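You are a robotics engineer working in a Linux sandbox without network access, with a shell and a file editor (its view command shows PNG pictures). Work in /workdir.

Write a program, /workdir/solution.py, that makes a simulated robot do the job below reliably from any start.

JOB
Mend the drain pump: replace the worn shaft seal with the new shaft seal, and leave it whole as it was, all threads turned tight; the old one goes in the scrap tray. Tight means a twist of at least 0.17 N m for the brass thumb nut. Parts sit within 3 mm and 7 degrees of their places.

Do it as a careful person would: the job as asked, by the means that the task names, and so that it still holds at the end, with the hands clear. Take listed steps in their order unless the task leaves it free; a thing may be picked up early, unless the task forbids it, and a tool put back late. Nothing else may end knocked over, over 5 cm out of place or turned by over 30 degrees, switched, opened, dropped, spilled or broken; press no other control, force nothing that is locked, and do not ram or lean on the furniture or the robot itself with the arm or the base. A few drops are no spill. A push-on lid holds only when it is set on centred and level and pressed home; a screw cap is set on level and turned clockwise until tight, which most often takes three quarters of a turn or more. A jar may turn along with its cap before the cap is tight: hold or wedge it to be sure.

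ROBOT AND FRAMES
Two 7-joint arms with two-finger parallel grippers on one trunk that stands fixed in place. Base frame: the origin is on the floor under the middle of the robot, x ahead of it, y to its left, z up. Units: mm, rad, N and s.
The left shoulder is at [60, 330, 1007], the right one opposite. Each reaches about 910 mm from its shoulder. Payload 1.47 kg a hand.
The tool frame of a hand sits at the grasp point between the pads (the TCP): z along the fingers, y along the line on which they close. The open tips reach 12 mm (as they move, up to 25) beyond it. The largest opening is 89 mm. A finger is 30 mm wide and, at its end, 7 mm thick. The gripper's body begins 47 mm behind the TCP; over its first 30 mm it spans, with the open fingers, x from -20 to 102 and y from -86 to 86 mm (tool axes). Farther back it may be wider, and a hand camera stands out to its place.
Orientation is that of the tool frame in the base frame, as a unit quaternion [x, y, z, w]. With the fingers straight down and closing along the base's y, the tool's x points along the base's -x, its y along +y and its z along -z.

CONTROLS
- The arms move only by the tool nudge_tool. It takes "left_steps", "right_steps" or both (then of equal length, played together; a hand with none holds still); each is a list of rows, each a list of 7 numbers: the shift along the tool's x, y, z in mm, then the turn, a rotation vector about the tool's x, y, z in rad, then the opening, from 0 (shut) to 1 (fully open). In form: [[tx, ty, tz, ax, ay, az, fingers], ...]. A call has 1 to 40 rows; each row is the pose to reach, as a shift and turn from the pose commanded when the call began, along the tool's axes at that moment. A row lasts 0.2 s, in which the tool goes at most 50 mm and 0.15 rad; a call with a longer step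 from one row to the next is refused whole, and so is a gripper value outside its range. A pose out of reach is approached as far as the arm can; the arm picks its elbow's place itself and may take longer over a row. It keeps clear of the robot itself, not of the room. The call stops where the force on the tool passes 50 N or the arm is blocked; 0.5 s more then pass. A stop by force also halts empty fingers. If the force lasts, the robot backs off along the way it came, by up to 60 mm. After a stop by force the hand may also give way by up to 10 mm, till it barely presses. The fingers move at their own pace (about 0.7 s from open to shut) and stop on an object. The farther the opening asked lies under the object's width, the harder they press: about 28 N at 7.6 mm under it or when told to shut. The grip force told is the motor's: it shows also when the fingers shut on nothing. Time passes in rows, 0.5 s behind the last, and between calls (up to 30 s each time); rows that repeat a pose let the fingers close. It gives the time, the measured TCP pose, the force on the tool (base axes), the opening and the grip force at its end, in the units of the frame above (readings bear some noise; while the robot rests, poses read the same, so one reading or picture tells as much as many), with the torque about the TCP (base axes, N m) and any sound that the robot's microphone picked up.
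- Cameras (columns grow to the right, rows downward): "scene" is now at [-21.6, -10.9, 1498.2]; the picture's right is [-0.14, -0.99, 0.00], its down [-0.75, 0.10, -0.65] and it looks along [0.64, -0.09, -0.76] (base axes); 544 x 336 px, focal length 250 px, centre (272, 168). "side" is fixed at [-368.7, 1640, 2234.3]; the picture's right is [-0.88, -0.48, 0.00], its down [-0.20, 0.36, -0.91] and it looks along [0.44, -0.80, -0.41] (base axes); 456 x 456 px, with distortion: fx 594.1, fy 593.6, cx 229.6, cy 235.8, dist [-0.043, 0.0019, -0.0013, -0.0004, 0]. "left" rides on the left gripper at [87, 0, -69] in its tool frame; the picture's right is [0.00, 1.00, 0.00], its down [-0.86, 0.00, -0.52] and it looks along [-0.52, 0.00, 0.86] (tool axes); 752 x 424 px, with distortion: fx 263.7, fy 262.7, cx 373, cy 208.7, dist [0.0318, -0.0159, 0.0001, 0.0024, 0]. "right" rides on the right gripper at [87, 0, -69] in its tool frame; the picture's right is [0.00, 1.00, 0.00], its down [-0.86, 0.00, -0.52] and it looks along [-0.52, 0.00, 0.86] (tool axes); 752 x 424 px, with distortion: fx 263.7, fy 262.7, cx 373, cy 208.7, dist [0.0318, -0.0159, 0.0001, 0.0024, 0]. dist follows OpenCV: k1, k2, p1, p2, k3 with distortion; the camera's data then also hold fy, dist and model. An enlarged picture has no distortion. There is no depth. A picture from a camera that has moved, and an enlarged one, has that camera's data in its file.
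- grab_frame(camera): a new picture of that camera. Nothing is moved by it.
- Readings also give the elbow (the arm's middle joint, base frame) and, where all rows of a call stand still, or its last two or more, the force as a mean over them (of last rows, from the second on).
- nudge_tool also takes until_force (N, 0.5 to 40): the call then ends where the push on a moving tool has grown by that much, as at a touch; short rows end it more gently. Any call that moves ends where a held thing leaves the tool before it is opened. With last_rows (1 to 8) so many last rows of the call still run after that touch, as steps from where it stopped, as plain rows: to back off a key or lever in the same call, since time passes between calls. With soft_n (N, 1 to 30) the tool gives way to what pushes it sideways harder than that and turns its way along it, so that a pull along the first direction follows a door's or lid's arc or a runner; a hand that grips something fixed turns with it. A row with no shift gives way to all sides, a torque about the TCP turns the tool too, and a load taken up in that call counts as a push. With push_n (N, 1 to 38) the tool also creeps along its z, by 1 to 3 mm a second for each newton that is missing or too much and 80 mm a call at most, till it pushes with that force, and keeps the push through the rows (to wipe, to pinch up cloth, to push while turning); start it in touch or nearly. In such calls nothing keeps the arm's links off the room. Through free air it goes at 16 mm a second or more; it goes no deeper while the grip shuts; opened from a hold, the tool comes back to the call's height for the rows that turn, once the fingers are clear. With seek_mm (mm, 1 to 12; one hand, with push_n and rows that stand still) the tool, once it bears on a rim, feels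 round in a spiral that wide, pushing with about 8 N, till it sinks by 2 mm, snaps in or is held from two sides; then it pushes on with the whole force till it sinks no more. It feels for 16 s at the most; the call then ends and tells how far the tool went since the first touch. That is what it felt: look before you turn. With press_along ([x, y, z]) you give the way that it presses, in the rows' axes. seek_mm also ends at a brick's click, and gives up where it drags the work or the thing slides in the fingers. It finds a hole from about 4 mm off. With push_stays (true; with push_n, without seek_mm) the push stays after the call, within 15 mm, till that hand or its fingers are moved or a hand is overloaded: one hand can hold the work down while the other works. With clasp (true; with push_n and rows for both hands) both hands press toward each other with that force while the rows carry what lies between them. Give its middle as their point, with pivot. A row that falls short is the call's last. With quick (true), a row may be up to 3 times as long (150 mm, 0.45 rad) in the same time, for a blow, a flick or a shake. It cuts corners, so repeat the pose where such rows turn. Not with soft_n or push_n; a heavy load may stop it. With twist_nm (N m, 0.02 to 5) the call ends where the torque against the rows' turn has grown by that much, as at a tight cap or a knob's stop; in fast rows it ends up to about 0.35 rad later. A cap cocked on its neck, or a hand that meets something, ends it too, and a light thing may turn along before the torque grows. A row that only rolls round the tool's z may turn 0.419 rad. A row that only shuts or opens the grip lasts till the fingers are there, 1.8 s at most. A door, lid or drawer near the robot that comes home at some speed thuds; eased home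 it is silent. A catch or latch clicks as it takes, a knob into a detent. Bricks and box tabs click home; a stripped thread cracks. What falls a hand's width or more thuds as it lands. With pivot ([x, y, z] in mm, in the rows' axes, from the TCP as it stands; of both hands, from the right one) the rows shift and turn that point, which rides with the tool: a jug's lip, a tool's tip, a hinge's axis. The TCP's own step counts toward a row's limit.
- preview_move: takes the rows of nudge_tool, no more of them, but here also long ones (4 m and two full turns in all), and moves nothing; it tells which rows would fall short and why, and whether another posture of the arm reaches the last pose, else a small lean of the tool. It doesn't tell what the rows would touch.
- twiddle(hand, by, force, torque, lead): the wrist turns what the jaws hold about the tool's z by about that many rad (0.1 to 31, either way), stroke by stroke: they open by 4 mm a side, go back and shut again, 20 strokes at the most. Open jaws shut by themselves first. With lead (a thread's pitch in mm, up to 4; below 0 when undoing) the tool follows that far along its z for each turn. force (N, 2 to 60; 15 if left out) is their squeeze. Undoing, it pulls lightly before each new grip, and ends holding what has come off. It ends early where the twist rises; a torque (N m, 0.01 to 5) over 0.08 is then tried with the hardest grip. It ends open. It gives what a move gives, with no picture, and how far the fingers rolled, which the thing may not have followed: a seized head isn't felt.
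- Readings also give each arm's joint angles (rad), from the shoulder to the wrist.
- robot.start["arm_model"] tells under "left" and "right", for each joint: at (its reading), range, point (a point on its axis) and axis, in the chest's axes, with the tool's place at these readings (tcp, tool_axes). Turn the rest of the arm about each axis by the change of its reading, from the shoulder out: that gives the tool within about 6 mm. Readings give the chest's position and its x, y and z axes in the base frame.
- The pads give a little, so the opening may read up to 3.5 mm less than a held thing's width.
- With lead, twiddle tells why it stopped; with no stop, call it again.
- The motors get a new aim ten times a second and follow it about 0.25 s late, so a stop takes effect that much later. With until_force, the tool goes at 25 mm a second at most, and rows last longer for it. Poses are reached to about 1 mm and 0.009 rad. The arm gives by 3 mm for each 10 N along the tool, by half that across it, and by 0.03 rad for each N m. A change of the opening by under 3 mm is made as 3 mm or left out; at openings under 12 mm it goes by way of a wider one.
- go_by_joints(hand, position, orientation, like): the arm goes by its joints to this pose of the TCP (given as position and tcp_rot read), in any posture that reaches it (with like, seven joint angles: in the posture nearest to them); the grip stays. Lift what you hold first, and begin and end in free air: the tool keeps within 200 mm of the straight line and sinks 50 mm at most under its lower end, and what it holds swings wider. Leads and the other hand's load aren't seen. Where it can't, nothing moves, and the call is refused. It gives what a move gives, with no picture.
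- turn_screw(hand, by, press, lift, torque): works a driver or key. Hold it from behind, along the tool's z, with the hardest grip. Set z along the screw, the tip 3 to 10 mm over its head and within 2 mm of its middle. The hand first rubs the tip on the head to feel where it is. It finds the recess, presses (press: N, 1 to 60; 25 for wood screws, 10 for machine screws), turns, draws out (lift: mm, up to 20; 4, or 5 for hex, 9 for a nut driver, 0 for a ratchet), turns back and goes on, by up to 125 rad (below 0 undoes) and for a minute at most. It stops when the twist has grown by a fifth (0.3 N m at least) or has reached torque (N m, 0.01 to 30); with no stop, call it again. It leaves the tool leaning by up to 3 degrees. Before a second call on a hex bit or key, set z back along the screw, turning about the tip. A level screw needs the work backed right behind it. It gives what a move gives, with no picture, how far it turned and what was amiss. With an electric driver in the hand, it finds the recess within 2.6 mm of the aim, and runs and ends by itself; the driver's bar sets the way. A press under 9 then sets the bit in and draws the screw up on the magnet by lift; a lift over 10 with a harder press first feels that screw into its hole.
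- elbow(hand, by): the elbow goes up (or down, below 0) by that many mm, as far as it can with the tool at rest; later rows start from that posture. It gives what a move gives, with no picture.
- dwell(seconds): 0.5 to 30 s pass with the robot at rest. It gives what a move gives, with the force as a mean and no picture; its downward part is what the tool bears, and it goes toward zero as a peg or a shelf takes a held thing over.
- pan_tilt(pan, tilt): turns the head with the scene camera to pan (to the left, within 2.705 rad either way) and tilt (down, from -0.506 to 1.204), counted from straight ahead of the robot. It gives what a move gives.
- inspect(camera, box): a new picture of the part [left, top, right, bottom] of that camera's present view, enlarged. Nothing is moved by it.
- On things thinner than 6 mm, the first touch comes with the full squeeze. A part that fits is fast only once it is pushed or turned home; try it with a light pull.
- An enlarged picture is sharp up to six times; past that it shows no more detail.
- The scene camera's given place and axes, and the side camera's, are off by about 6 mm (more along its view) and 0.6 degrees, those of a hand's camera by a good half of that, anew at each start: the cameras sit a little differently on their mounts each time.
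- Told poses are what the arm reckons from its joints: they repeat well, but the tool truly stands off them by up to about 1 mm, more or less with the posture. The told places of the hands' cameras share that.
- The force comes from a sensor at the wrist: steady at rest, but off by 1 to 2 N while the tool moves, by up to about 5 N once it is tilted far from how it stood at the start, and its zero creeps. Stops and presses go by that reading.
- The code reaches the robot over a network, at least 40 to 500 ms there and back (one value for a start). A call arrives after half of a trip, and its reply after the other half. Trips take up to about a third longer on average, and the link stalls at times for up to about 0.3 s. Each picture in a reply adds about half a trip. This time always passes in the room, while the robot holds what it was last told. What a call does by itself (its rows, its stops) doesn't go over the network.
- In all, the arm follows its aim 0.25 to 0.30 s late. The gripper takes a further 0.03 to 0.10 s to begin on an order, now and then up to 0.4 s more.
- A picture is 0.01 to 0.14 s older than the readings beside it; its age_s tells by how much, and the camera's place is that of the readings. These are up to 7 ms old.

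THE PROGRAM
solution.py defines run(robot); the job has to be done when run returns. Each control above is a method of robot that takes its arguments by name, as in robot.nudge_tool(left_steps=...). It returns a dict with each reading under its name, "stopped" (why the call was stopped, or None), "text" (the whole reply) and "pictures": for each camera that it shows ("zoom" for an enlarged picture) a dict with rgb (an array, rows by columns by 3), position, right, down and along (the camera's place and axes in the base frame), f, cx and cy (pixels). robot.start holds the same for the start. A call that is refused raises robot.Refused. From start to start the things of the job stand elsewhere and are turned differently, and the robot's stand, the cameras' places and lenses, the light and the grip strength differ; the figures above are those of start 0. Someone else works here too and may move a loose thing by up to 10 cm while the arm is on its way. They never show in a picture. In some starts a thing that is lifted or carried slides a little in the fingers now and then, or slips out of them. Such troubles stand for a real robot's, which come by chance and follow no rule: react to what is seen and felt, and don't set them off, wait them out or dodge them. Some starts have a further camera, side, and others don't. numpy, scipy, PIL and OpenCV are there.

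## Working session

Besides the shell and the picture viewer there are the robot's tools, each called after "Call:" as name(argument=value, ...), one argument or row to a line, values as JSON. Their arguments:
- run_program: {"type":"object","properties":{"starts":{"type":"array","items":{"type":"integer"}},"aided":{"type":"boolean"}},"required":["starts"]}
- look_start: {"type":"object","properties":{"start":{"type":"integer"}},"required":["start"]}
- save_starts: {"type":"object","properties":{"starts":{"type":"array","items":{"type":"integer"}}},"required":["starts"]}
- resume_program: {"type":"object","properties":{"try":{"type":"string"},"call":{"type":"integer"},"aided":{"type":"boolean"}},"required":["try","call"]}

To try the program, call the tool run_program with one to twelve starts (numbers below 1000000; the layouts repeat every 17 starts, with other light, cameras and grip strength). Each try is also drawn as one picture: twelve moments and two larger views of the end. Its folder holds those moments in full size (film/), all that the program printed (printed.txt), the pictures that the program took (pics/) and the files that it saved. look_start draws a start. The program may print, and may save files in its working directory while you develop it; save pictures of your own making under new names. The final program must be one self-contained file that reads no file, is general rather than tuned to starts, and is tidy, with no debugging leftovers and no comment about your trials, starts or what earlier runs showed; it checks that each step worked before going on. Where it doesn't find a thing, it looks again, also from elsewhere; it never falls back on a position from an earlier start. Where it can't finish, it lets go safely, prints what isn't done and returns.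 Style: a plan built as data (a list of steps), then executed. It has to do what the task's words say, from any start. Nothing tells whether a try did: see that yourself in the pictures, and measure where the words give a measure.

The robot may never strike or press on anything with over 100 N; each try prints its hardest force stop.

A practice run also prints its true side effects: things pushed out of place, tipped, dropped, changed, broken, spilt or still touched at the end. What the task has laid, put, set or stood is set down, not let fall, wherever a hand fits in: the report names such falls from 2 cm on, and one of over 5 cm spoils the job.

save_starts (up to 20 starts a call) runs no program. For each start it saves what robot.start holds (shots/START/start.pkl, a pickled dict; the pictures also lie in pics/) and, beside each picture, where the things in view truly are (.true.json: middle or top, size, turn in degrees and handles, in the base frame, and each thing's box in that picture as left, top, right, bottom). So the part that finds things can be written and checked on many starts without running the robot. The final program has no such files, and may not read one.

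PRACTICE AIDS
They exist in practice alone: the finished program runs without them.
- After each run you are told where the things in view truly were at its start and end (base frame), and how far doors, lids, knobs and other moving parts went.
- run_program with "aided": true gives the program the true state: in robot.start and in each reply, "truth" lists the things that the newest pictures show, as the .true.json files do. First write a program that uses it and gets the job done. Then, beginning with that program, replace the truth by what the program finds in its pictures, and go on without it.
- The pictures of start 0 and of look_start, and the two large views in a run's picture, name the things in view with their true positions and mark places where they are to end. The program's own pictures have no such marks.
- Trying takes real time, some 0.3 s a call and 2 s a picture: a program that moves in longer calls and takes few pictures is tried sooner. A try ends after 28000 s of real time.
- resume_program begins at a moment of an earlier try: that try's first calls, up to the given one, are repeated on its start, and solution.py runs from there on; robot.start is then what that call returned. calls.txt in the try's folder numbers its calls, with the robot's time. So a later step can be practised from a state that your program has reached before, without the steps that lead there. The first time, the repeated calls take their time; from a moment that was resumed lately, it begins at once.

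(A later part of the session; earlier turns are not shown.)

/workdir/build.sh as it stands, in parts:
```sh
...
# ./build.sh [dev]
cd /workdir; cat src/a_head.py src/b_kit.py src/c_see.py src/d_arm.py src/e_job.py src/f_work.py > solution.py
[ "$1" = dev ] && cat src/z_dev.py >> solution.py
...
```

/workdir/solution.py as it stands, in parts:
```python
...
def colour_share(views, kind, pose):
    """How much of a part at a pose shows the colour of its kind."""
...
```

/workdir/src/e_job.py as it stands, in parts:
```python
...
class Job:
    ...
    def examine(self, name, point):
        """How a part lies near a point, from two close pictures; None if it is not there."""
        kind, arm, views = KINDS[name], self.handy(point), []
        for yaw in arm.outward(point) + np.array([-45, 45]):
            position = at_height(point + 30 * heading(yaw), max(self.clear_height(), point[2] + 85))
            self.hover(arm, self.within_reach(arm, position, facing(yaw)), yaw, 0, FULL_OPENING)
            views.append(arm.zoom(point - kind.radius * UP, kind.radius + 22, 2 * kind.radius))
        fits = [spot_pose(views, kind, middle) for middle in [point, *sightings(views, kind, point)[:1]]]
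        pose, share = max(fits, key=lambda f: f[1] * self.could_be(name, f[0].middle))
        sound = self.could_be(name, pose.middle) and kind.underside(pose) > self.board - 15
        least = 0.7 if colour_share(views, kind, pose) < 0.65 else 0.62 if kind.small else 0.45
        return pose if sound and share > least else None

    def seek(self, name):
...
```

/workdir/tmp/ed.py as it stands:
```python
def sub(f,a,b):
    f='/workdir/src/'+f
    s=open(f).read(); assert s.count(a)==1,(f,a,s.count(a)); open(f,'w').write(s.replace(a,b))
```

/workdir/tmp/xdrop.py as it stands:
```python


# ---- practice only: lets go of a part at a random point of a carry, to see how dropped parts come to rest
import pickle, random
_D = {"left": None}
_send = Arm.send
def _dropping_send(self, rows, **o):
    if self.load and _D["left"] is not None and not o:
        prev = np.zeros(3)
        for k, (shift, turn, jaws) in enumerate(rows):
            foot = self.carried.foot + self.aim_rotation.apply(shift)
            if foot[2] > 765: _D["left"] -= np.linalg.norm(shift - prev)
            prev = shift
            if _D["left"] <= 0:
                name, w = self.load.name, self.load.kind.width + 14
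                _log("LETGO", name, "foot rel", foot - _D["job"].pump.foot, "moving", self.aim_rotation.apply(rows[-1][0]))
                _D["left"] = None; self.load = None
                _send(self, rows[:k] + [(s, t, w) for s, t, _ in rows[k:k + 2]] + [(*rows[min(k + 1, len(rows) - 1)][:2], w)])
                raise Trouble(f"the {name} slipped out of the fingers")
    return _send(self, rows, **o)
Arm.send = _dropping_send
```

```bash
cd /workdir; for d in runs/031_start*; do echo "== $d"; cat $d/printed.txt | head -5; grep "calibrate\|SOUGHT\|FINAL\|TROUBLE\|spot_pose\|colour_share" $d/log.txt | sed 's/Place([^)]*)//; s/< //' | cut -c1-170; done
```

```text
== runs/031_start0
   25.1 calibrate  = ([ 4.51 -9.19 -1.75 -0.14 -0.15 -0.06],Place([665.    29.92 732.7 ],-0.18),0.41)
   50.8 calibrate  = ([-0.46 -1.85 -2.   -0.33 -0.11 -0.02],Place([664.82  30.54 740.3 ],-0.25),0.51)
   63.9 spot_pose - [708.96 -82.   758.07] = (Pose([707.66 -81.07 749.37],lean 13 to -7),0.75)
   63.9 spot_pose - [709.13 -81.04 755.41] = (Pose([708.88 -81.24 748.83],lean 2 to 18),0.82)
   63.9 colour_share - Pose([708.88 -81.24 748.83],lean 2 to 18) = 0.98
   63.9 SOUGHT new seal rel [  44.   -111.92    7.7 ] tilt 0 err [-0.12  0.76  0.83] lean 2 to 18
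   69.2 FINAL err [ 0.19  0.6  -7.7 ] mounts [ 4.47 -5.25 -8.24 -0.14 -0.15 -0.06] [-0.46 -1.85 -2.   -0.33 -0.11 -0.02]
== runs/031_start12
   25.3 calibrate  = ([-0.05  0.42  1.39 -0.25  0.3   0.15],Place([664.81  30.04 743.72],0.02),0.51)
   54.5 calibrate  = ([-3.59  2.78 -2.33  0.07  0.3   0.06],Place([664.9   29.38 740.1 ],-0.18),0.59)
   73.8 spot_pose - [ 544.17 -184.27  758.23] = (Pose([ 545.06 -182.83  749.43],lean 10 to -89),0.78)
   73.8 colour_share - Pose([ 545.06 -182.83  749.43],lean 10 to -89) = 0.48
   73.8 SOUGHT new seal rel [-119.81 -214.04    7.9 ] tilt 0 err [0.06 1.17 1.43] lean 10 to -89
   82.2 FINAL err [ 0.04 -0.   -7.9 ] mounts [-0.06 -1.46  4.49 -0.25  0.3   0.15] [-3.59  2.78 -2.33  0.07  0.3   0.06]
== runs/031_start13
   25.4 calibrate  = ([-2.73 -3.77  1.05 -0.08 -0.13 -0.08],Place([714.61 129.31 737.43],-0.31),0.58)
   52.9 calibrate  = ([-1.42  3.87  4.42 -0.17 -0.17 -0.18],Place([714.79 129.88 739.8 ],-0.25),0.36)
   70.3 spot_pose - [728.72   5.15 755.02] = (Pose([727.22   5.43 747.77],lean 2 to -45),0.84)
   70.3 spot_pose - [727.71   5.37 753.48] = (Pose([726.46   4.79 748.22],lean 9 to 31),0.82)
   70.3 colour_share - Pose([727.22   5.43 747.77],lean 2 to -45) = 1.00
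   70.3 SOUGHT new seal rel [  13.39 -123.31    8.2 ] tilt 0 err [-0.78 -0.57 -0.23] lean 2 to -45
   81.5 FINAL err [ 0.    0.24 -8.2 ] mounts [-2.72 -2.55 -0.99 -0.08 -0.13 -0.08] [-1.42  3.87  4.42 -0.17 -0.17 -0.18]
== runs/031_start15
   26.6 calibrate  = ([-1.3   1.37  1.36 -0.06  0.06 -0.03],Place([715.2   80.4  744.73],0.20),0.58)
   56.2 calibrate  = ([ 2.46  0.05 -0.24  0.07 -0.23 -0.1 ],Place([715.27  79.26 740.1 ],-0.25),0.51)
   71.8 spot_pose - [ 598.09 -190.17  751.25] = (Pose([ 597.2  -188.33  748.9 ],lean 13 to -16),0.80)
   71.8 spot_pose - [ 598.84 -188.43  754.87] = (Pose([ 598.4  -188.74  747.56],lean 2 to 13),0.85)
   71.8 colour_share - Pose([ 598.4  -188.74  747.56],lean 2 to 13) = 0.98
   71.8 SOUGHT new seal rel [-116.2 -268.4    7.9] tilt 0 err [-0.6  -0.74 -0.44] lean 2 to 13
   77.6 FINAL err [-0.16 -0.57 -7.9 ] mounts [-1.31 -1.03  5.32 -0.06  0.06 -0.03] [ 2.46  0.05 -0.24  0.07 -0.23 -0.1 ]
== runs/031_start17
   29.9 calibrate  = ([-0.92 -0.77 -0.11 -0.31  0.14  0.15],Place([665.23  29.83 740.01],0.36),0.59)
   65.0 calibrate  = ([-0.62  3.59  1.59 -0.22  0.17  0.14],Place([665.34  29.79 740.2 ],0.17),0.51)
   84.7 spot_pose - [708.73 -81.86 757.47] = (Pose([708.02 -83.18 747.39],lean 13 to 48),0.88)
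   84.7 spot_pose - [709.05 -82.01 752.98] = (Pose([707.68 -81.92 747.82],lean 12 to -7),0.86)
   84.7 colour_share - Pose([708.02 -83.18 747.39],lean 13 to 48) = 1.00
   84.7 SOUGHT new seal rel [  43.77 -111.83    7.8 ] tilt 0 err [-0.98 -1.18 -0.61] lean 13 to 48
   92.1 FINAL err [ 0.71  0.21 -7.8 ] mounts [-0.92 -0.67 -0.27 -0.31  0.14  0.15] [-0.62  3.59  1.59 -0.22  0.17  0.14]
== runs/031_start2
   25.4 calibrate  = ([-3.79 -0.58  0.13 -0.1  -0.17 -0.11],Place([665.07 -20.36 744.74],0.06),0.53)
   53.8 calibrate  = ([-0.62  1.   -2.39 -0.13  0.03 -0.03],Place([664.78 -20.16 740.  ],0.36),0.50)
   67.5 spot_pose - [ 577.07 -270.85  757.49] = (Pose([ 575.85 -270.97  748.02],lean 9 to 46),0.78)
   67.5 spot_pose - [ 577.55 -269.38  757.05] = (Pose([ 575.18 -269.56  748.35],lean 13 to -24),0.80)
   67.5 colour_share - Pose([ 575.18 -269.56  748.35],lean 13 to -24) = 0.89
   67.5 SOUGHT new seal rel [ -88.07 -249.64    8.  ] tilt 0 err [-1.82  0.44  0.35] lean 13 to -24
   73.0 FINAL err [-0.11  0.09 -8.  ] mounts [-3.81 -3.02  4.19 -0.1  -0.17 -0.11] [-0.62  1.   -2.39 -0.13  0.03 -0.03]
== runs/031_start28
   29.3 calibrate  = ([-0.93  0.24 -0.21 -0.45  0.02 -0.01],Place([665.63 180.28 744.67],0.13),0.48)
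   63.6 calibrate  = ([-2.72  1.54 -4.35 -0.24  0.34  0.22],Place([665.9  180.18 740.5 ],-0.21),0.44)
   85.9 spot_pose - [606.71  23.65 756.73] = (Pose([606.64  23.35 749.2 ],lean 2 to -40),0.76)
   85.9 colour_share - Pose([606.64  23.35 749.2 ],lean 2 to -40) = 0.49
   85.9 SOUGHT new seal rel [ -59.63 -157.28    7.5 ] tilt 0 err [0.64 0.35 1.2 ] lean 2 to -40
   95.5 FINAL err [ 0.77  0.98 -7.5 ] mounts [-0.93 -1.9   3.37 -0.45  0.02 -0.01] [-2.72  1.54 -4.35 -0.24  0.34  0.22]
== runs/031_start3
   24.9 calibrate  = ([ 3.82 -0.61  0.7  -0.17 -0.01 -0.01],Place([614.89 179.41 743.08],-0.18),0.53)
   52.9 calibrate  = ([ 1.34 -2.84 -2.92  0.12  0.28  0.11],Place([614.98 178.81 740.3 ],0.45),0.56)
   70.9 spot_pose - [469.12  66.39 753.49] = (Pose([469.35  66.69 748.61],lean 14 to -7),0.76)
   70.9 colour_share - Pose([469.35  66.69 748.61],lean 14 to -7) = 0.58
   70.9 SOUGHT new seal rel [-143.89 -112.41    7.7 ] tilt 0 err [-1.65 -0.31  0.61] lean 14 to -7
   80.2 FINAL err [-0.33 -0.57 -7.7 ] mounts [ 3.81 -2.03  3.08 -0.17 -0.01 -0.01] [ 1.34 -2.84 -2.92  0.12  0.28  0.11]
== runs/031_start5
   25.3 calibrate  = ([ 0.6  -4.86 -1.51 -0.44  0.09  0.04],Place([665.29 129.67 735.62],-0.27),0.55)
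   53.0 calibrate  = ([1.89 3.71 1.33 0.26 0.04 0.14],Place([665.13 130.06 740.5 ],-0.16),0.55)
   76.8 spot_pose - [475.88 -71.03 756.63] = (Pose([474.6  -70.96 748.71],lean 4 to -56),0.85)
   76.8 colour_share - Pose([474.6  -70.96 748.71],lean 4 to -56) = 0.52
   76.8 SOUGHT new seal rel [-190.29 -200.67    7.5 ] tilt 0 err [-0.4   0.04  0.71] lean 4 to -56
   85.2 FINAL err [ 0.54 -0.03 -7.5 ] mounts [ 0.63 -2.33 -5.68 -0.44  0.09  0.04] [1.89 3.71 1.33 0.26 0.04 0.14]
== runs/031_start6
   28.3 calibrate  = ([ 1.14  3.88  2.62 -0.03  0.06  0.01],Place([614.69 -19.99 747.71],0.12),0.56)
   62.5 calibrate  = ([ 1.72 -1.21 -2.87 -0.1  -0.05 -0.07],Place([615.07 -19.59 740.2 ],0.09),0.48)
   85.2 spot_pose - [ 390.62 -134.03  751.83] = (Pose([ 391.37 -137.75  752.77],lean 85 to -0),0.46)
   85.2 colour_share - Pose([ 391.37 -137.75  752.77],lean 85 to -0) = 0.00
  111.4 spot_pose - [ 430.14 -270.57  756.41] = (Pose([ 430.09 -269.64  748.68],lean 9 to -97),0.83)
  111.4 spot_pose - [ 431.86 -269.52  766.34] = (Pose([ 430.01 -269.59  748.69],lean 9 to -91),0.85)
  111.4 colour_share - Pose([ 430.01 -269.59  748.69],lean 9 to -91) = 0.71
  111.4 SOUGHT new seal rel [-184.69 -251.01    7.8 ] tilt 0 err [0.01 1.41 0.69] lean 9 to -91
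  122.2 FINAL err [ 0.73  0.95 -7.8 ] mounts [ 1.16  0.    9.05 -0.03  0.06  0.01] [ 1.72 -1.21 -2.87 -0.1  -0.05 -0.07]
== runs/031_start8
   23.5 calibrate  = ([ 1.53  1.34  0.81 -0.06  0.06 -0.05],Place([665.03 129.58 739.1 ],0.01),0.47)
   50.9 calibrate  = ([ 2.84 -2.46  8.98 -0.07 -0.51 -0.44],Place([664.78 130.25 740.  ],0.25),0.52)
   67.7 spot_pose - [556.98  -3.24 756.16] = (Pose([556.69  -3.35 747.55],lean 2 to -14),0.79)
   67.7 spot_pose - [558.13  -4.92 749.88] = (Pose([556.73  -3.29 747.58],lean 2 to -31),0.84)
   67.7 colour_share - Pose([556.73  -3.29 747.58],lean 2 to -31) = 0.75
   67.7 SOUGHT new seal rel [-108.03 -132.58    8.  ] tilt 0 err [-0.27 -0.29 -0.42] lean 2 to -31
   76.5 FINAL err [ 0.28  0.72 -8.  ] mounts [ 1.53  1.8   0.04 -0.06  0.06 -0.05] [ 2.84 -2.46  8.98 -0.07 -0.51 -0.44]
== runs/031_start9
   24.7 calibrate  = ([-3.56 -1.6  -1.89 -0.02  0.2   0.15],Place([713.73  80.05 731.  ],-0.05),0.55)
   52.7 calibrate  = ([ 1.58 -2.56  1.77  0.22 -0.32 -0.31],Place([715.3   80.43 736.9 ],0.21),0.49)
   69.8 spot_pose - [571.22  20.74 753.29] = (Pose([568.61  20.14 743.88],lean 10 to -50),0.85)
   69.8 spot_pose - [569.76  18.8  746.46] = (Pose([568.95  19.8  743.54],lean 7 to -50),0.84)
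   69.8 colour_share - Pose([568.61  20.14 743.88],lean 10 to -50) = 0.85
   69.8 SOUGHT new seal rel [-142.73  -61.05   11.1 ] tilt 0 err [-2.39  1.14 -4.12] lean 10 to -50
   80.3 FINAL err [  0.23   0.64 -11.1 ] mounts [-3.55  1.47 -6.92 -0.02  0.2   0.15] [ 1.58 -2.56  1.77  0.22 -0.32 -0.31]
```

```bash
cd /workdir && grep -v TRUTH runs/031_start9/log.txt | sed -n '/STEP find pump/,/STEP survey/p' | cut -c1-210; echo; grep -v TRUTH runs/031_start15/log.txt | sed -n '/> touch_top/,/STEP survey/p' | cut -c1-210; for f in runs/0[23]*_start*/states.txt; do grep -m1 "'survey'" $f | sed "s/.*'pump': (\[\([^]]*\)\], \([^)]*\)).*/\1 \2/" | tr -d ',' | awk -v f=$f '{d=$3-740; if (d>0.9||d<-0.9) print f,$0}'; done; ls runs/0[23]*_start*/states.txt | wc -l
```

```text
    9.7 STEP find pump call 4
   12.1   #5 l 9 [ 71.98 303.08  61.94  -0.13   0.42   0.59   0.  ]  p [548.2 101.6 974.4] F [ 0.3  0.1 -0.4] Tz 0.03 w 0.0 ff 22.9 RF 0 roll 1 q [ 42  -2 -17 127  -1  30] 
   12.1   #6 grab_frame left tcp [548.2 101.6 974.4] mount [0. 0. 0. 0. 0. 0.] 
   12.1 < spot_pump [640.  60. 740.] range(695, 790, 15) = (Place([713.3   77.09 731.  ],-0.05),0.39)
   12.1 STEP measure pump call 6
   17.3   #7 l 11 [102.   -46.23 112.09  -0.25  -0.39   1.11   1.  ]  p [695.2  84.1 915.4] F [ 0.2 -0.1 -0.1] Tz 0.0 w 88.7 ff 0.1 RF 0 roll -73 q [ 28  49 -12  54  10  78] 
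   17.3   #8 grab_frame left tcp [695.2  84.1 915.4] mount [0. 0. 0. 0. 0. 0.] 
   17.3   #9 inspect left tcp [695.2  84.1 915.4] mount [0. 0. 0. 0. 0. 0.] [218, 16, 463, 284]
   21.0   #10 l 13 [-0.13  0.35 -0.38 -0.    0.   -1.57  1.  ]  p [694.1  84.2 916.6] F [ 0.  -0.3  0.1] Tz 0.0 w 88.7 ff 0.1 RF 0 roll 12 q [ 35  50 -27  55  21  79] 
   21.0   #11 grab_frame left tcp [694.1  84.2 916.6] mount [0. 0. 0. 0. 0. 0.] 
   21.0   #12 inspect left tcp [694.1  84.2 916.6] mount [0. 0. 0. 0. 0. 0.] [259, 0, 512, 272]
   22.5   #13 l 2 [ 0.    0.    0.   -0.   -0.   -0.79  1.  ]  p [694.3  84.1 917.4] F [ 0.4 -0.4 -0.1] Tz 0.0 w 88.7 ff 0.1 RF -0 roll 56 q [ 37  52 -33  54  26  80] 
   24.7   #14 l 8 [ 0.19  0.12  0.24  0.    0.   -0.79  1.  ]  p [694.6  84.4 916.3] F [ 0.1 -0.2  0.1] Tz 0.0 w 88.7 ff 0.0 RF 0 roll 99 q [ 39  53 -38  54  30  81] 
   24.7   #15 grab_frame left tcp [694.6  84.4 916.3] mount [0. 0. 0. 0. 0. 0.] 
   24.7   #16 inspect left tcp [694.6  84.4 916.3] mount [0. 0. 0. 0. 0. 0.] [287, 39, 520, 297]
   24.7 < calibrate Place([713.3   77.09 731.  ],-0.05) = ([-3.56 -1.6  -1.89 -0.02  0.2   0.15],Place([713.73  80.05 731.  ],-0.05),0.55)
   24.7 > touch_top [713.73  80.05 845.  ] 25 25 16 3
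   24.7 < lean [713.73  80.05 845.  ] 882.00 16 3 = 0
   26.9   #17 l 2 [0.   0.   0.   0.   0.   0.79 1.  ]  p [695.1  83.9 916.1] F [0.2 0.  0.1] Tz 0.0 w 88.7 ff 0.1 RF 0 roll 55 q [ 37  53 -34  53  27  81] 
   28.9   #18 l 7 [10.49 16.51 34.1   0.   -0.    0.79  0.18]  p [713.9  80.  881.4] F [ 0.5 -0.3 -0.5] Tz 0.0 w 16.7 ff 0.2 RF 0 roll 13 q [ 31  58 -25  45  21  80] 
   30.0   #19 l 2 [ -0.06   0.   -13.17   0.    -0.    -0.     0.18]  p [713.6  79.9 895.3] F [ 0.1 -0.2 -0.1] Tz 0.0 w 16.7 ff 0.1 RF -0 roll 14 q [ 30  58 -25  43  21  82] 
   31.2   #20 l 3 [0.   0.   0.   0.   0.   0.   0.18]  p [713.6  79.8 895.3] F [ 0.11 -0.25 -0.05] Tz 0.0 w 16.7 ff 0.0 RF 0 roll 14 q [ 30  58 -25  43  21  82] 
   34.0   #21 l 21 [ 0.07 -0.05 50.07  0.    0.    0.    0.18] {'until_force': '3'} p [713.6  79.8 875.9] F [-0.31  0.25  0.75] Tz 0.01 w 16.7 ff 0.0 RF 0 roll 13 q [ 31  58 -24  46  21  79] stopped in row 11 (
   35.3   #22 l 3 [ 0.   -0.    1.5   0.    0.    0.    0.18]  p [713.7  79.8 875.9] F [0.34 0.07 1.95] Tz 0.01 w 16.7 ff 0.0 RF -0 roll 13 q [ 31  58 -24  46  21  78] 
   36.5   #23 l 3 [ 0.12 -0.03  1.    0.    0.    0.    0.18]  p [713.7  79.8 875.9] F [0.06 0.24 3.67] Tz 0.0 w 16.7 ff 0.1 RF 0 roll 13 q [ 31  58 -24  46  21  78] 
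   36.5 < touch_top [713.73  80.05 845.  ] 25 25 16 3 = 5.90
   37.8   #24 l 3 [-0.12  0.24 -2.5   0.    0.    0.    0.18]  p [713.6  79.8 875.9] F [0.46 0.14 1.28] Tz 0.0 w 16.7 ff 0.1 RF 0 roll 13 q [ 31  58 -24  46  21  79] 
   38.8   #25 l 2 [ -0.02   0.01 -12.     0.    -0.    -0.     0.18]  p [714.   80.  888.2] F [-0.01  0.25 -0.15] Tz 0.0 w 16.7 ff 0.1 RF 0 roll 14 q [ 31  58 -24  44  21  81] 
   38.8 STEP survey call 25

   26.6 > touch_top [715.2   80.4  858.73] 25 25 16 3
   26.6 < lean [715.2   80.4  858.73] 895.73 16 3 = 0
   29.0   #17 l 2 [0.   0.   0.   0.   0.   0.79 1.  ]  p [696.   86.1 930.4] F [-0.3  0.1  0.6] Tz -0.01 w 88.8 ff 0.2 RF 0 roll 57 q [ 34  52 -28  51  22  82] 
   31.3   #18 l 8 [ 9.64 17.88 34.15  0.    0.    0.79  0.18]  p [714.5  80.2 895.5] F [-0.5  0.2  0.2] Tz 0.0 w 15.5 ff 0.0 RF 0 roll 16 q [ 28  58 -20  42  17  82] 
   32.5   #19 l 2 [  0.18  -0.06 -13.07  -0.    -0.     0.     0.18]  p [715.   80.5 908.6] F [-0.4  0.   0. ] Tz -0.01 w 15.5 ff 0.0 RF 0 roll 16 q [ 28  59 -19  38  17  85] 
   33.8   #20 l 3 [0.   0.   0.   0.   0.   0.   0.18]  p [715.   80.5 908.7] F [-0.14 -0.18  0.  ] Tz 0.0 w 15.5 ff 0.0 RF 0 roll 16 q [ 28  59 -19  38  17  85] 
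   37.4   #21 l 20 [ 0.07  0.02 49.97  0.    0.    0.    0.18] {'until_force': '3'} p [715.3  80.6 879.1] F [-0.16  0.18  1.1 ] Tz -0.01 w 15.5 ff 0.0 RF 0 roll 14 q [ 30  59 -23  44  20  80] stopped in row 14 
   38.7   #22 l 3 [0.   0.   1.5  0.   0.   0.   0.18]  p [715.4  80.6 879.1] F [-0.67  0.43  2.99] Tz -0.01 w 15.5 ff 0.0 RF 0 roll 14 q [ 30  59 -23  45  20  80] 
   38.7 < touch_top [715.2   80.4  858.73] 25 25 16 3 = -4.63
   40.0   #23 l 3 [ 0.25 -0.17 -1.5   0.    0.    0.    0.18]  p [715.4  80.6 879.1] F [0.13 0.16 1.28] Tz 0.0 w 15.5 ff 0.1 RF 0 roll 14 q [ 30  59 -23  44  20  80] 
   41.2   #24 l 2 [ -0.02  -0.01 -12.    -0.    -0.     0.     0.18]  p [715.6  80.5 891. ] F [ 0.04 -0.02  0.  ] Tz 0.0 w 15.5 ff 0.1 RF 0 roll 15 q [ 30  59 -23  42  20  82] 
   41.2 STEP survey call 24
runs/031_start9/states.txt 713.73 80.05 736.9 -0.05
43
```

```bash
cd /workdir && for d in runs/0*_start*; do [ -f $d/log.txt ] || continue; l=$(grep -B1 -m1 "< touch_top.* 25 25 16 3" $d/log.txt | head -1 | sed 's/.* p \[\([^]]*\)\].* w \([0-9.]*\) .*/\1 w \2/'); [ -n "$l" ] && echo "$(basename $d) $l"; done | awk '{printf "%s %s %s %s w%s | ", $1,$2,$3,$4,$6; if (NR%3==0) print ""}'; ls runs/031_start9 runs/031_start9/film; sed -n 18,26p runs/031_start9/calls.txt | cut -c1-300
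```

```text
017_start0 665. 29.7 878.9 w15.7 | 017_start1 715.2 131.4 878.9 w15.8 | 017_start10 665.3 130.5 878.9 w15.7 | 
017_start11 665.4 180.1 879. w15.5 | 017_start2 665. -20.6 879.1 w15.6 | 017_start3 615.2 179.6 879.5 w16.4 | 
017_start4 615.4 131. 878.6 w16.4 | 017_start5 665.3 129.5 879.7 w15.6 | 017_start6 615.5 -20.7 879.1 w16.5 | 
017_start7 714.2 128.9 878.4 w15.7 | 017_start8 665.2 129.3 878.9 w15.7 | 017_start9 714. 80.1 876.1 w16.7 | 
018_start3 615.6 179.3 879.3 w16.4 | 018_start4 615.5 131.1 878.5 w15.7 | 019_start0 665. 30.2 878.9 w15.7 | 
019_start1 715.5 131.7 878.9 w15.5 | 019_start12 665.3 29.6 879.1 w15.6 | 019_start13 714.9 131.7 878.9 w16.5 | 
019_start14 615.9 179.2 879.3 w15.6 | 019_start15 715.3 80.2 879.1 w15.5 | 019_start16 664.7 79.8 878.2 w15.7 | 
019_start2 664.7 -20.5 879. w15.6 | 019_start3 615.4 179.4 879.3 w16.4 | 019_start4 615.1 130.9 878.6 w15.7 | 
019_start6 614.9 -19.8 879.2 w15.5 | 019_start9 713.3 79.9 875.9 w16.4 | 021_start0 665.2 29.5 879.1 w15.7 | 
021_start1 715.8 131.2 878.8 w15.8 | 021_start13 715.1 129.2 878.9 w16.5 | 021_start2 664.9 -20.6 879.1 w15.6 | 
021_start5 665.5 129.6 879.9 w15.6 | 021_start9 713.8 80.2 875.8 w16.4 | 022_start12 665.6 29.6 879.1 w15.6 | 
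022_start3 615.1 179.7 879.5 w16.4 | 022_start5 664.8 129.4 879.9 w15.6 | 022_start7 714.3 129.2 878.6 w15.7 | 
023_start17 667.6 38.2 879.1 w15.6 | 023_start18 715.2 129.4 878.3 w16.3 | 023_start19 664.9 -20.6 878.4 w16.4 | 
023_start20 615.7 179.9 879.5 w15.5 | 023_start21 615.3 129.7 879.2 w15.5 | 023_start22 665.4 130.7 879.1 w15.6 | 
023_start23 615.2 -19.4 879. w15.5 | 023_start24 715.6 130.9 879.1 w16.3 | 023_start25 665.9 129.9 879.9 w15.5 | 
023_start26 714.8 79.5 879.1 w15.7 | 023_start27 665.6 130. 879.8 w15.7 | 023_start28 666. 180.3 879.5 w16.3 | 
027_start12 665.6 29.9 879.2 w15.6 | 027_start13 714.7 129.7 878.9 w15.9 | 027_start14 615.7 179. 879.4 w15.6 | 
027_start15 714.9 79.4 879. w15.5 | 027_start16 664.6 79.9 878.1 w15.7 | 027_start17 665.7 29.7 879.3 w15.6 | 
027_start18 715. 128.7 878.3 w15.6 | 027_start21 615.8 130.3 879.2 w15.5 | 027_start23 615.6 -19.9 879.2 w15.5 | 
027_start24 715.7 130.7 879.1 w16.3 | 027_start25 665.8 130. 879.8 w16.5 | 027_start27 666. 129.4 879.7 w15.7 | 
029_start10 664.7 130.5 878.9 w15.7 | 029_start11 665.4 180.3 879. w15.5 | 029_start14 615.7 179.4 879. w15.6 | 
029_start16 664.1 79.9 878.1 w15.7 | 029_start3 615.7 178.9 879.5 w16.4 | 029_start4 615.3 131.6 878.5 w15.7 | 
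029_start5 665.4 129.7 879.6 w15.6 | 029_start8 665. 129.5 879.2 w15.7 | 030_start10 665.2 130.8 879. w15.7 | 
030_start11 665.4 180.7 879.1 w15.5 | 030_start14 615.7 178.8 879.3 w15.6 | 030_start16 663.8 80.1 878.1 w15.7 | 
030_start3 615.1 179.6 879.4 w16.4 | 030_start4 615.4 131.5 878.6 w16.4 | 030_start6 616. -20.2 879.2 w15.5 | 
030_start8 665. 129.7 879.1 w15.7 | 031_start0 665.5 30.1 879.3 w15.7 | 031_start12 665. 29.4 879.1 w15.1 | 
031_start13 714.5 129.5 878.8 w16.5 | 031_start15 715.4 80.6 879.1 w15.5 | 031_start17 665.4 29.8 879.2 w15.6 | 
031_start2 665. -20.6 879. w15.6 | 031_start28 665.9 180.6 879.5 w16.3 | 031_start3 615.1 179.3 879.3 w16.4 | 
031_start5 665.5 129.7 879.5 w15.6 | 031_start6 614.4 -19.7 879.2 w15.5 | 031_start8 665.3 129.4 879. w15.7 | 
031_start9 713.7 79.8 875.9 w16.7 | runs/031_start9:
calls.txt
film
film.png
log.txt
pics
printed.txt
solution.py
states.txt

runs/031_start9/film:
00_0s.png
01_9s.png
02_17s.png
03_22s.png
04_29s.png
05_34s.png
06_49s.png
07_55s.png
08_60s.png
09_66s.png
10_76s.png
11_81s.png
18 28.9 s nudge_tool
19 30.0 s nudge_tool
20 31.2 s nudge_tool
21 34.0 s nudge_tool
22 35.3 s nudge_tool
23 36.5 s nudge_tool
24 37.8 s nudge_tool
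25 38.8 s nudge_tool
26 42.2 s nudge_tool
```

```bash
cd /workdir && for r in 017_start9 017_start7 023_start26; do echo == $r; tail -3 runs/$r/printed.txt; grep -B1 "< touch_top" runs/$r/log.txt | grep -v "^--" | sed 's/.* p \[\([^]]*\)\].* F \(\[[^]]*\]\).* w \([0-9.]*\) .*/      at \1 F \2 w \3/' | cut -c1-130; grep -A6 "> set_down left" runs/$r/log.txt | grep "until_force" | sed 's/.* p \[\([^]]*\)\].* w \([0-9.]*\) .*/   down \1 w \2/' | head -9; done
```

```text
== 017_start9
scrap worn seal: the right hand cannot get to [523.  88. 888.]
scrap worn seal: the right hand cannot get to [523.  88. 888.]
Not done: scrap worn seal; put on new seal; put on back plate; put on impeller; put on cap; put on cover; screw on left nut; screw on right nut; screw on far nut; tighten left nut; tighten right nut; tighten far nut; finish
      at 714.   80.1 876.1 F [-0.19 -0.26  3.64] w 16.7
   34.9 < touch_top [713.75  79.87 845.01] 25 25 16 3 = 6.09
   down 539.1 214.8 764.4 w 24.5
   down 537.8 274.7 764.7 w 24.8
   down 531.7 336.1 768.5 w 24.5
   down 740.1 325.3 806.2 w 34.1
   down 686.6 214.2 763.7 w 18.0
   down 615.9 351.6 762.2 w 55.5
   down 611.5 249.8 770.8 w 41.9
   down 523.8  88.6 771.2 w 26.0
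== 017_start7
put on back plate: the back plate slipped out of the fingers
The pump is mended.
      at 714.2 128.9 878.4 F [-0.14  0.    2.01] w 15.7
   38.1 < touch_top [714.68 129.33 850.93] 25 25 16 3 = 2.47
      at 716.8 129.6 828.4 F [-2.46  0.7  21.42] w 16.0
  811.1 < touch_top [716.4  129.78 803.4 ] 10 5 16 22 = 0.00
      at 715.8 129.4 852.6 F [ 0.01 -0.09 21.09] w 12.1
  941.7 < touch_top [716.62 129.75 827.4 ] 34.10 5 12 22 = 0.20
      at 716.4 130.  866.1 F [-4.51  1.51 21.06] w 5.6
  990.1 < touch_top [716.48 130.01 840.4 ] 11.00 5 6 22 = 0.98
      at 693.6 179.5 872.3 F [-1.16  0.13  2.98] w 12.4
 1141.1 < touch_top [693.85 179.79 847.4 ] 12 6 12 3 (166.66,0) = -0.10
      at 694.   79.8 872.5 F [-0.86  0.41  3.7 ] w 11.5
 1251.8 < touch_top [693.53  79.63 847.4 ] 12 6 12 3 (158.43,0) = 0.10
      at 765.1 131.1 873.7 F [-0.24  0.15  3.28] w 12.1
 1417.7 < touch_top [771.25 130.05 847.4 ] 12 6 12 3 (164.29,15) = -1.73
   down 540.1 264.1 766.1 w 24.5
   down 538.7 324.3 766.9 w 24.8
   down 530.4 384.5 770.7 w 24.8
   down 741.6 374.3 806.  w 34.0
   down 687.8 264.9 766.3 w 18.0
   down 617.7 401.7 764.3 w 55.6
   down 617.6 299.4 772.7 w 41.9
   down 527.2 139.4 771.9 w 25.9
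== 023_start26
The pump is mended.
      at 714.8  79.5 879.1 F [0.13 0.14 2.14] w 15.7
   38.1 < touch_top [714.86  79.46 854.03] 25 25 16 3 = 0.07
      at 716.3  79.5 828.9 F [-3.74  1.33 21.53] w 15.7
  921.6 < touch_top [716.51  79.97 804.1 ] 45.83 5 16 22 = -0.20
      at 716.9  80.2 852.8 F [-0.53  0.2  21.15] w 11.9
 1051.9 < touch_top [716.65  79.99 828.1 ] 10.15 5 12 22 = -0.30
      at 716.5  79.8 865.8 F [-0.91  0.54 21.34] w 5.9
 1111.4 < touch_top [716.62  79.94 841.1 ] 10.53 5 6 22 = -0.02
      at 693.5 130.1 872.9 F [-1.05  0.42  2.98] w 11.5
 1266.1 < touch_top [693.64 129.86 848.1 ] 12 6 12 3 (162.47,0) = -0.20
      at 694.3  29.4 872.9 F [-1.05  0.39  2.64] w 11.5
 1383.8 < touch_top [693.92  29.86 848.1 ] 12 6 12 3 (154.67,0) = -0.20
      at 765.9  82.5 874.5 F [-0.18  0.28  3.37] w 11.5
 1585.1 < touch_top [771.91  80.36 848.1 ] 12 6 12 3 (160.68,15) = -1.63
   down 743.  314.9 808.5 w 33.9
```

View /workdir/runs/031_start9/film/05_34s.png

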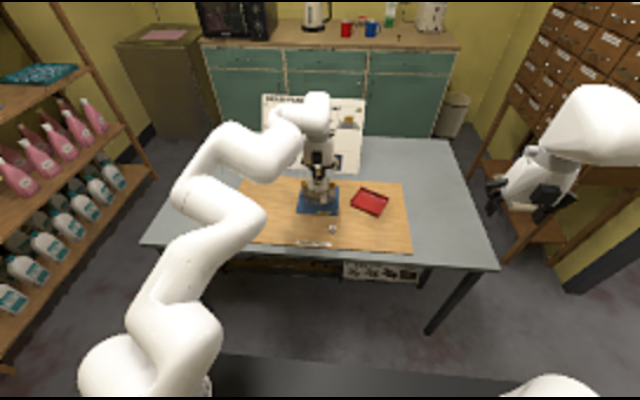

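```bash
cd /workdir/tmp && cat > p50.py <<'EOF'
from ed import sub
sub('e_job.py','''        least = 0.7 if colour_share(views, kind, pose) < 0.65 else 0.62 if kind.small else 0.45
        return pose if sound and share > least else None
''','''        edges, colour = (0.63, 0.45) if kind.small else (0.45, 0.65)   # a weak fit needs the right colour too
        convincing = share > 0.7 or (share > edges and colour_share(views, kind, pose) > colour)
        return pose if sound and convincing else None
''')
EOF
python3 p50.py && cd .. && ./build.sh dev && cat tmp/xdrop.py tmp/xd3.py >> solution.py && python3 -m py_compile solution.py
```

```text
1730 solution.py
```

Call:
run_program(
  starts=[8,10,14,16,4,6],
  aided=true,
)

```text
start 8: the program ran to its end; ended at 1346 s after 958 calls; force stops 0; side effects: none; picture: runs/032_start8/film.png
truly, at the start (base frame, mm): new shaft seal middle [557.0, -3.0, 748.0], turned 0.0 degrees; back plate middle [665.0, 130.0, 798.0], turned -90.0 degrees; pump cover middle [661.0, 130.0, 824.0], turned -90.0 degrees; brass thumb nut middle [720.0, 130.0, 840.0], turned -90.0 degrees; brass thumb nut middle [642.0, 180.0, 840.0], turned -90.0 degrees; brass thumb nut middle [642.0, 80.0, 840.0], turned -90.0 degrees; scrap tray top [605.0, -106.0, 744.0], turned -166.0 degrees; scrap tray middle [605.0, -106.0, 752.0], turned -166.0 degrees; pump kit board middle [620.0, 130.0, 735.0], turned -90.0 degrees; pump motor middle [665.0, 130.0, 792.0], turned -90.0 degrees
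truly, at the end (base frame, mm): new shaft seal middle [557.0, -3.0, 748.0], turned 0.0 degrees; back plate middle [631.0, 251.0, 754.0], turned -90.0 degrees; impeller middle [556.0, 334.0, 750.0], turned 0.0 degrees; pump cover middle [691.0, 365.0, 770.0], turned -90.0 degrees; impeller cap middle [587.0, 399.0, 746.0], turned -90.0 degrees; brass thumb nut middle [492.0, 385.0, 748.0], turned -134.0 degrees; brass thumb nut middle [491.0, 265.0, 748.0], turned -143.0 degrees; brass thumb nut middle [491.0, 324.0, 748.0], turned -136.0 degrees; worn shaft seal middle [665.0, 130.0, 796.0], turned -90.0 degrees; scrap tray top [605.0, -106.0, 744.0], turned -166.0 degrees; pump motor middle [665.0, 130.0, 792.0], turned -90.0 degrees; pump kit board middle [620.0, 130.0, 735.0], turned -90.0 degrees; leaflet middle [936.0, 118.0, 863.0], turned -84.0 degrees; scrap tray middle [605.0, -106.0, 752.0], turned -166.0 degrees
cover 0 True 515.1
impeller 0 True 775.9
impeller 1 True 878.6
take off back plate: the back plate slipped out of the fingers
find back plate: the back plate cannot be stood on the board
find back plate: the back plate cannot be stood on the board
back plate 0 False 1345.5

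start 10: the program ran to its end; ended at 1652 s after 944 calls; force stops 0; side effects: none; picture: runs/032_start10/film.png
truly, at the start (base frame, mm): new shaft seal middle [538.0, 88.0, 748.0], turned 118.0 degrees; back plate middle [665.0, 130.0, 798.0], turned -90.0 degrees; pump cover middle [661.0, 130.0, 824.0], turned -90.0 degrees; brass thumb nut middle [720.0, 130.0, 840.0], turned -90.0 degrees; brass thumb nut middle [642.0, 180.0, 840.0], turned -90.0 degrees; brass thumb nut middle [642.0, 80.0, 840.0], turned -90.0 degrees; scrap tray top [509.0, -137.0, 744.0], turned -65.0 degrees; scrap tray middle [509.0, -137.0, 752.0], turned -65.0 degrees; pump kit board middle [620.0, 130.0, 735.0], turned -90.0 degrees; pump motor middle [665.0, 130.0, 792.0], turned -90.0 degrees
truly, at the end (base frame, mm): new shaft seal middle [538.0, 88.0, 748.0], turned 118.0 degrees; back plate middle [632.0, 188.0, 829.0], turned -61.0 degrees; impeller middle [556.0, 335.0, 750.0], turned -180.0 degrees; pump cover middle [692.0, 365.0, 770.0], turned -90.0 degrees; impeller cap middle [586.0, 400.0, 746.0], turned -90.0 degrees; brass thumb nut middle [492.0, 386.0, 748.0], turned -135.0 degrees; brass thumb nut middle [491.0, 265.0, 748.0], turned -147.0 degrees; brass thumb nut middle [491.0, 326.0, 748.0], turned -138.0 degrees; worn shaft seal middle [665.0, 130.0, 796.0], turned -90.0 degrees; scrap tray top [509.0, -137.0, 744.0], turned -65.0 degrees; pump motor middle [665.0, 130.0, 792.0], turned -90.0 degrees; pump kit board middle [620.0, 130.0, 735.0], turned -90.0 degrees; leaflet middle [929.0, 148.0, 863.0], turned -96.0 degrees; scrap tray middle [509.0, -137.0, 752.0], turned -65.0 degrees
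cover 0 True 609.4
impeller 0 True 1024.0
impeller 1 True 1246.7
back plate 0 True 1466.6
back plate 1 True 1586.8
find back plate: the back plate lies where the fingers cannot get at it
find back plate: the back plate lies where the fingers cannot get at it
back plate 2 False 1650.7

start 14: the program ran to its end; ended at 1690 s after 874 calls; force stops 0; side effects: none; picture: runs/032_start14/film.png
truly, at the start (base frame, mm): new shaft seal middle [487.0, 159.0, 748.0], turned -143.0 degrees; back plate middle [615.0, 180.0, 798.0], turned -90.0 degrees; pump cover middle [611.0, 180.0, 824.0], turned -90.0 degrees; brass thumb nut middle [670.0, 180.0, 840.0], turned -90.0 degrees; brass thumb nut middle [592.0, 230.0, 840.0], turned -90.0 degrees; brass thumb nut middle [592.0, 130.0, 840.0], turned -90.0 degrees; scrap tray top [499.0, -89.0, 744.0], turned 27.0 degrees; scrap tray middle [499.0, -89.0, 752.0], turned 27.0 degrees
truly, at the end (base frame, mm): new shaft seal middle [492.0, 158.0, 748.0], turned -145.0 degrees; back plate middle [583.0, 237.0, 829.0], turned -44.0 degrees; impeller middle [508.0, 385.0, 750.0], turned 0.0 degrees; pump cover middle [644.0, 413.0, 770.0], turned -90.0 degrees; impeller cap middle [538.0, 449.0, 746.0], turned -90.0 degrees; brass thumb nut middle [442.0, 435.0, 748.0], turned -144.0 degrees; brass thumb nut middle [444.0, 315.0, 748.0], turned -150.0 degrees; brass thumb nut middle [443.0, 375.0, 748.0], turned -143.0 degrees; worn shaft seal middle [615.0, 180.0, 796.0], turned -90.0 degrees; scrap tray top [499.0, -89.0, 744.0], turned 27.0 degrees; pump motor middle [615.0, 180.0, 792.0], turned -90.0 degrees; pump kit board middle [571.0, 180.0, 735.0], turned -90.0 degrees;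 leaflet middle [893.0, 189.0, 863.0], turned -81.0 degrees; scrap tray middle [499.0, -89.0, 752.0], turned 27.0 degrees
cover 0 True 640.6
impeller 0 True 1040.1
find impeller: the impeller cannot be stood on the board
impeller 1 True 1532.0
take off back plate: the back plate slipped out of the fingers
find back plate: the back plate lies where the fingers cannot get at it
find back plate: the back plate lies where the fingers cannot get at it
back plate 0 False 1688.4

start 16: the program ran to its end; ended at 568 s after 326 calls; force stops 0; side effects: none; picture: runs/032_start16/film.png
truly, at the start (base frame, mm): new shaft seal middle [497.0, -136.0, 748.0], turned -12.0 degrees; back plate middle [665.0, 80.0, 798.0], turned -90.0 degrees; pump cover middle [661.0, 80.0, 824.0], turned -90.0 degrees; brass thumb nut middle [720.0, 80.0, 840.0], turned -90.0 degrees; brass thumb nut middle [642.0, 130.0, 840.0], turned -90.0 degrees; brass thumb nut middle [642.0, 30.0, 840.0], turned -90.0 degrees; scrap tray top [636.0, -118.0, 744.0], turned -145.0 degrees; scrap tray middle [636.0, -118.0, 752.0], turned -145.0 degrees; pump kit board middle [620.0, 80.0, 735.0], turned -90.0 degrees; pump motor middle [665.0, 80.0, 792.0], turned -90.0 degrees
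truly, at the end (base frame, mm): new shaft seal middle [497.0, -136.0, 748.0], turned -12.0 degrees; back plate middle [665.0, 80.0, 798.0], turned -90.0 degrees; impeller middle [665.0, 80.0, 818.0], turned -90.0 degrees; pump cover middle [693.0, 237.0, 770.0], turned -64.0 degrees; impeller cap middle [665.0, 80.0, 835.0], turned -90.0 degrees; brass thumb nut middle [491.0, 335.0, 748.0], turned -119.0 degrees; brass thumb nut middle [491.0, 214.0, 748.0], turned -128.0 degrees; brass thumb nut middle [493.0, 274.0, 748.0], turned -119.0 degrees; scrap tray top [636.0, -118.0, 744.0], turned -145.0 degrees; pump motor middle [665.0, 80.0, 792.0], turned -90.0 degrees; pump kit board middle [620.0, 80.0, 735.0], turned -90.0 degrees; leaflet middle [925.0, -16.0, 863.0], turned -85.0 degrees; scrap tray middle [636.0, -118.0, 752.0], turned -145.0 degrees
find cover: the cover slipped out of the fingers
find cover: the cover slipped out of the fingers
cover 0 False 567.7

start 4: the program ran to its end; ended at 1911 s after 1146 calls; force stops 0; side effects: none; picture: runs/032_start4/film.png
truly, at the start (base frame, mm): new shaft seal middle [456.0, -100.0, 748.0], turned -143.0 degrees; back plate middle [615.0, 130.0, 798.0], turned -90.0 degrees; pump cover middle [611.0, 130.0, 824.0], turned -90.0 degrees; brass thumb nut middle [670.0, 130.0, 840.0], turned -90.0 degrees; brass thumb nut middle [592.0, 180.0, 840.0], turned -90.0 degrees; brass thumb nut middle [592.0, 80.0, 840.0], turned -90.0 degrees; scrap tray top [591.0, -61.0, 744.0], turned 125.0 degrees; scrap tray middle [591.0, -61.0, 752.0], turned 125.0 degrees; pump motor middle [615.0, 130.0, 792.0], turned -90.0 degrees; pump kit board middle [570.0, 130.0, 735.0], turned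 -90.0 degrees
truly, at the end (base frame, mm): new shaft seal middle [456.0, -100.0, 748.0], turned -143.0 degrees; back plate middle [576.0, 278.0, 750.0], turned 167.0 degrees; impeller middle [506.0, 335.0, 750.0], turned -180.0 degrees; pump cover middle [643.0, 366.0, 770.0], turned -89.0 degrees; brass thumb nut middle [442.0, 386.0, 748.0], turned -125.0 degrees; brass thumb nut middle [442.0, 265.0, 748.0], turned -130.0 degrees; brass thumb nut middle [442.0, 326.0, 748.0], turned -119.0 degrees; worn shaft seal middle [480.0, -2.0, 748.0], turned -174.0 degrees; scrap tray top [591.0, -61.0, 744.0], turned 125.0 degrees; scrap tray middle [591.0, -61.0, 752.0], turned 125.0 degrees; pump kit board middle [570.0, 130.0, 735.0], turned -90.0 degrees; pump motor middle [616.0, 130.0, 792.0], turned -90.0 degrees; leaflet middle [886.0, 177.0, 863.0], turned -86.0 degrees
cover 0 True 572.7
impeller 0 True 820.6
impeller 1 True 885.7
back plate 0 True 1043.8
find back plate: the back plate lies where the fingers cannot get at it
find back plate: the back plate lies where the fingers cannot get at it
back plate 1 False 1117.6
find worn seal: the worn seal cannot be stood on the board
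worn seal 0 True 1887.2

start 6: the program ran to its end; ended at 2288 s after 1291 calls; force stops 0; side effects: none; picture: runs/032_start6/film.png
truly, at the start (base frame, mm): new shaft seal middle [430.0, -271.0, 748.0], turned -57.0 degrees; back plate middle [615.0, -20.0, 798.0], turned -90.0 degrees; pump cover middle [610.0, -20.0, 824.0], turned -90.0 degrees; brass thumb nut middle [670.0, -20.0, 840.0], turned -90.0 degrees; brass thumb nut middle [592.0, 30.0, 840.0], turned -90.0 degrees; brass thumb nut middle [592.0, -70.0, 840.0], turned -90.0 degrees; scrap tray top [555.0, -178.0, 744.0], turned -90.0 degrees; scrap tray middle [555.0, -178.0, 752.0], turned -90.0 degrees; pump kit board middle [570.0, -20.0, 735.0], turned -90.0 degrees; pump motor middle [615.0, -20.0, 792.0], turned -90.0 degrees
truly, at the end (base frame, mm): new shaft seal middle [431.0, -271.0, 748.0], turned -57.0 degrees; back plate middle [571.0, 133.0, 750.0], turned 89.0 degrees; impeller middle [496.0, 215.0, 750.0], turned 180.0 degrees; pump cover middle [640.0, 216.0, 770.0], turned -89.0 degrees; impeller cap middle [535.0, 250.0, 746.0], turned -91.0 degrees; brass thumb nut middle [440.0, 235.0, 748.0], turned -109.0 degrees; brass thumb nut middle [495.0, 142.0, 748.0], turned -56.0 degrees; brass thumb nut middle [437.0, 172.0, 748.0], turned -117.0 degrees; worn shaft seal middle [481.0, -1.0, 748.0], turned 115.0 degrees; scrap tray top [556.0, -178.0, 744.0], turned -90.0 degrees; pump kit board middle [571.0, -20.0, 735.0], turned -90.0 degrees; pump motor middle [616.0, -19.0, 792.0], turned -90.0 degrees; scrap tray middle [556.0, -178.0, 752.0], turned -90.0 degrees; leaflet middle [903.0, -75.0, 863.0], turned -102.0 degrees
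unscrew left nut: the left nut slipped out of the fingers
take off cover: the cover slipped out of the fingers
cover 0 True 663.0
dropped impeller: the impeller slipped out of the fingers
impeller 0 True 1100.3
find impeller: the impeller cannot be stood on the board
impeller 1 True 1636.0
back plate 0 True 1808.3
find back plate: the back plate lies where the fingers cannot get at it
find back plate: the back plate lies where the fingers cannot get at it
back plate 1 False 1887.6
worn seal 0 True 2259.1
```

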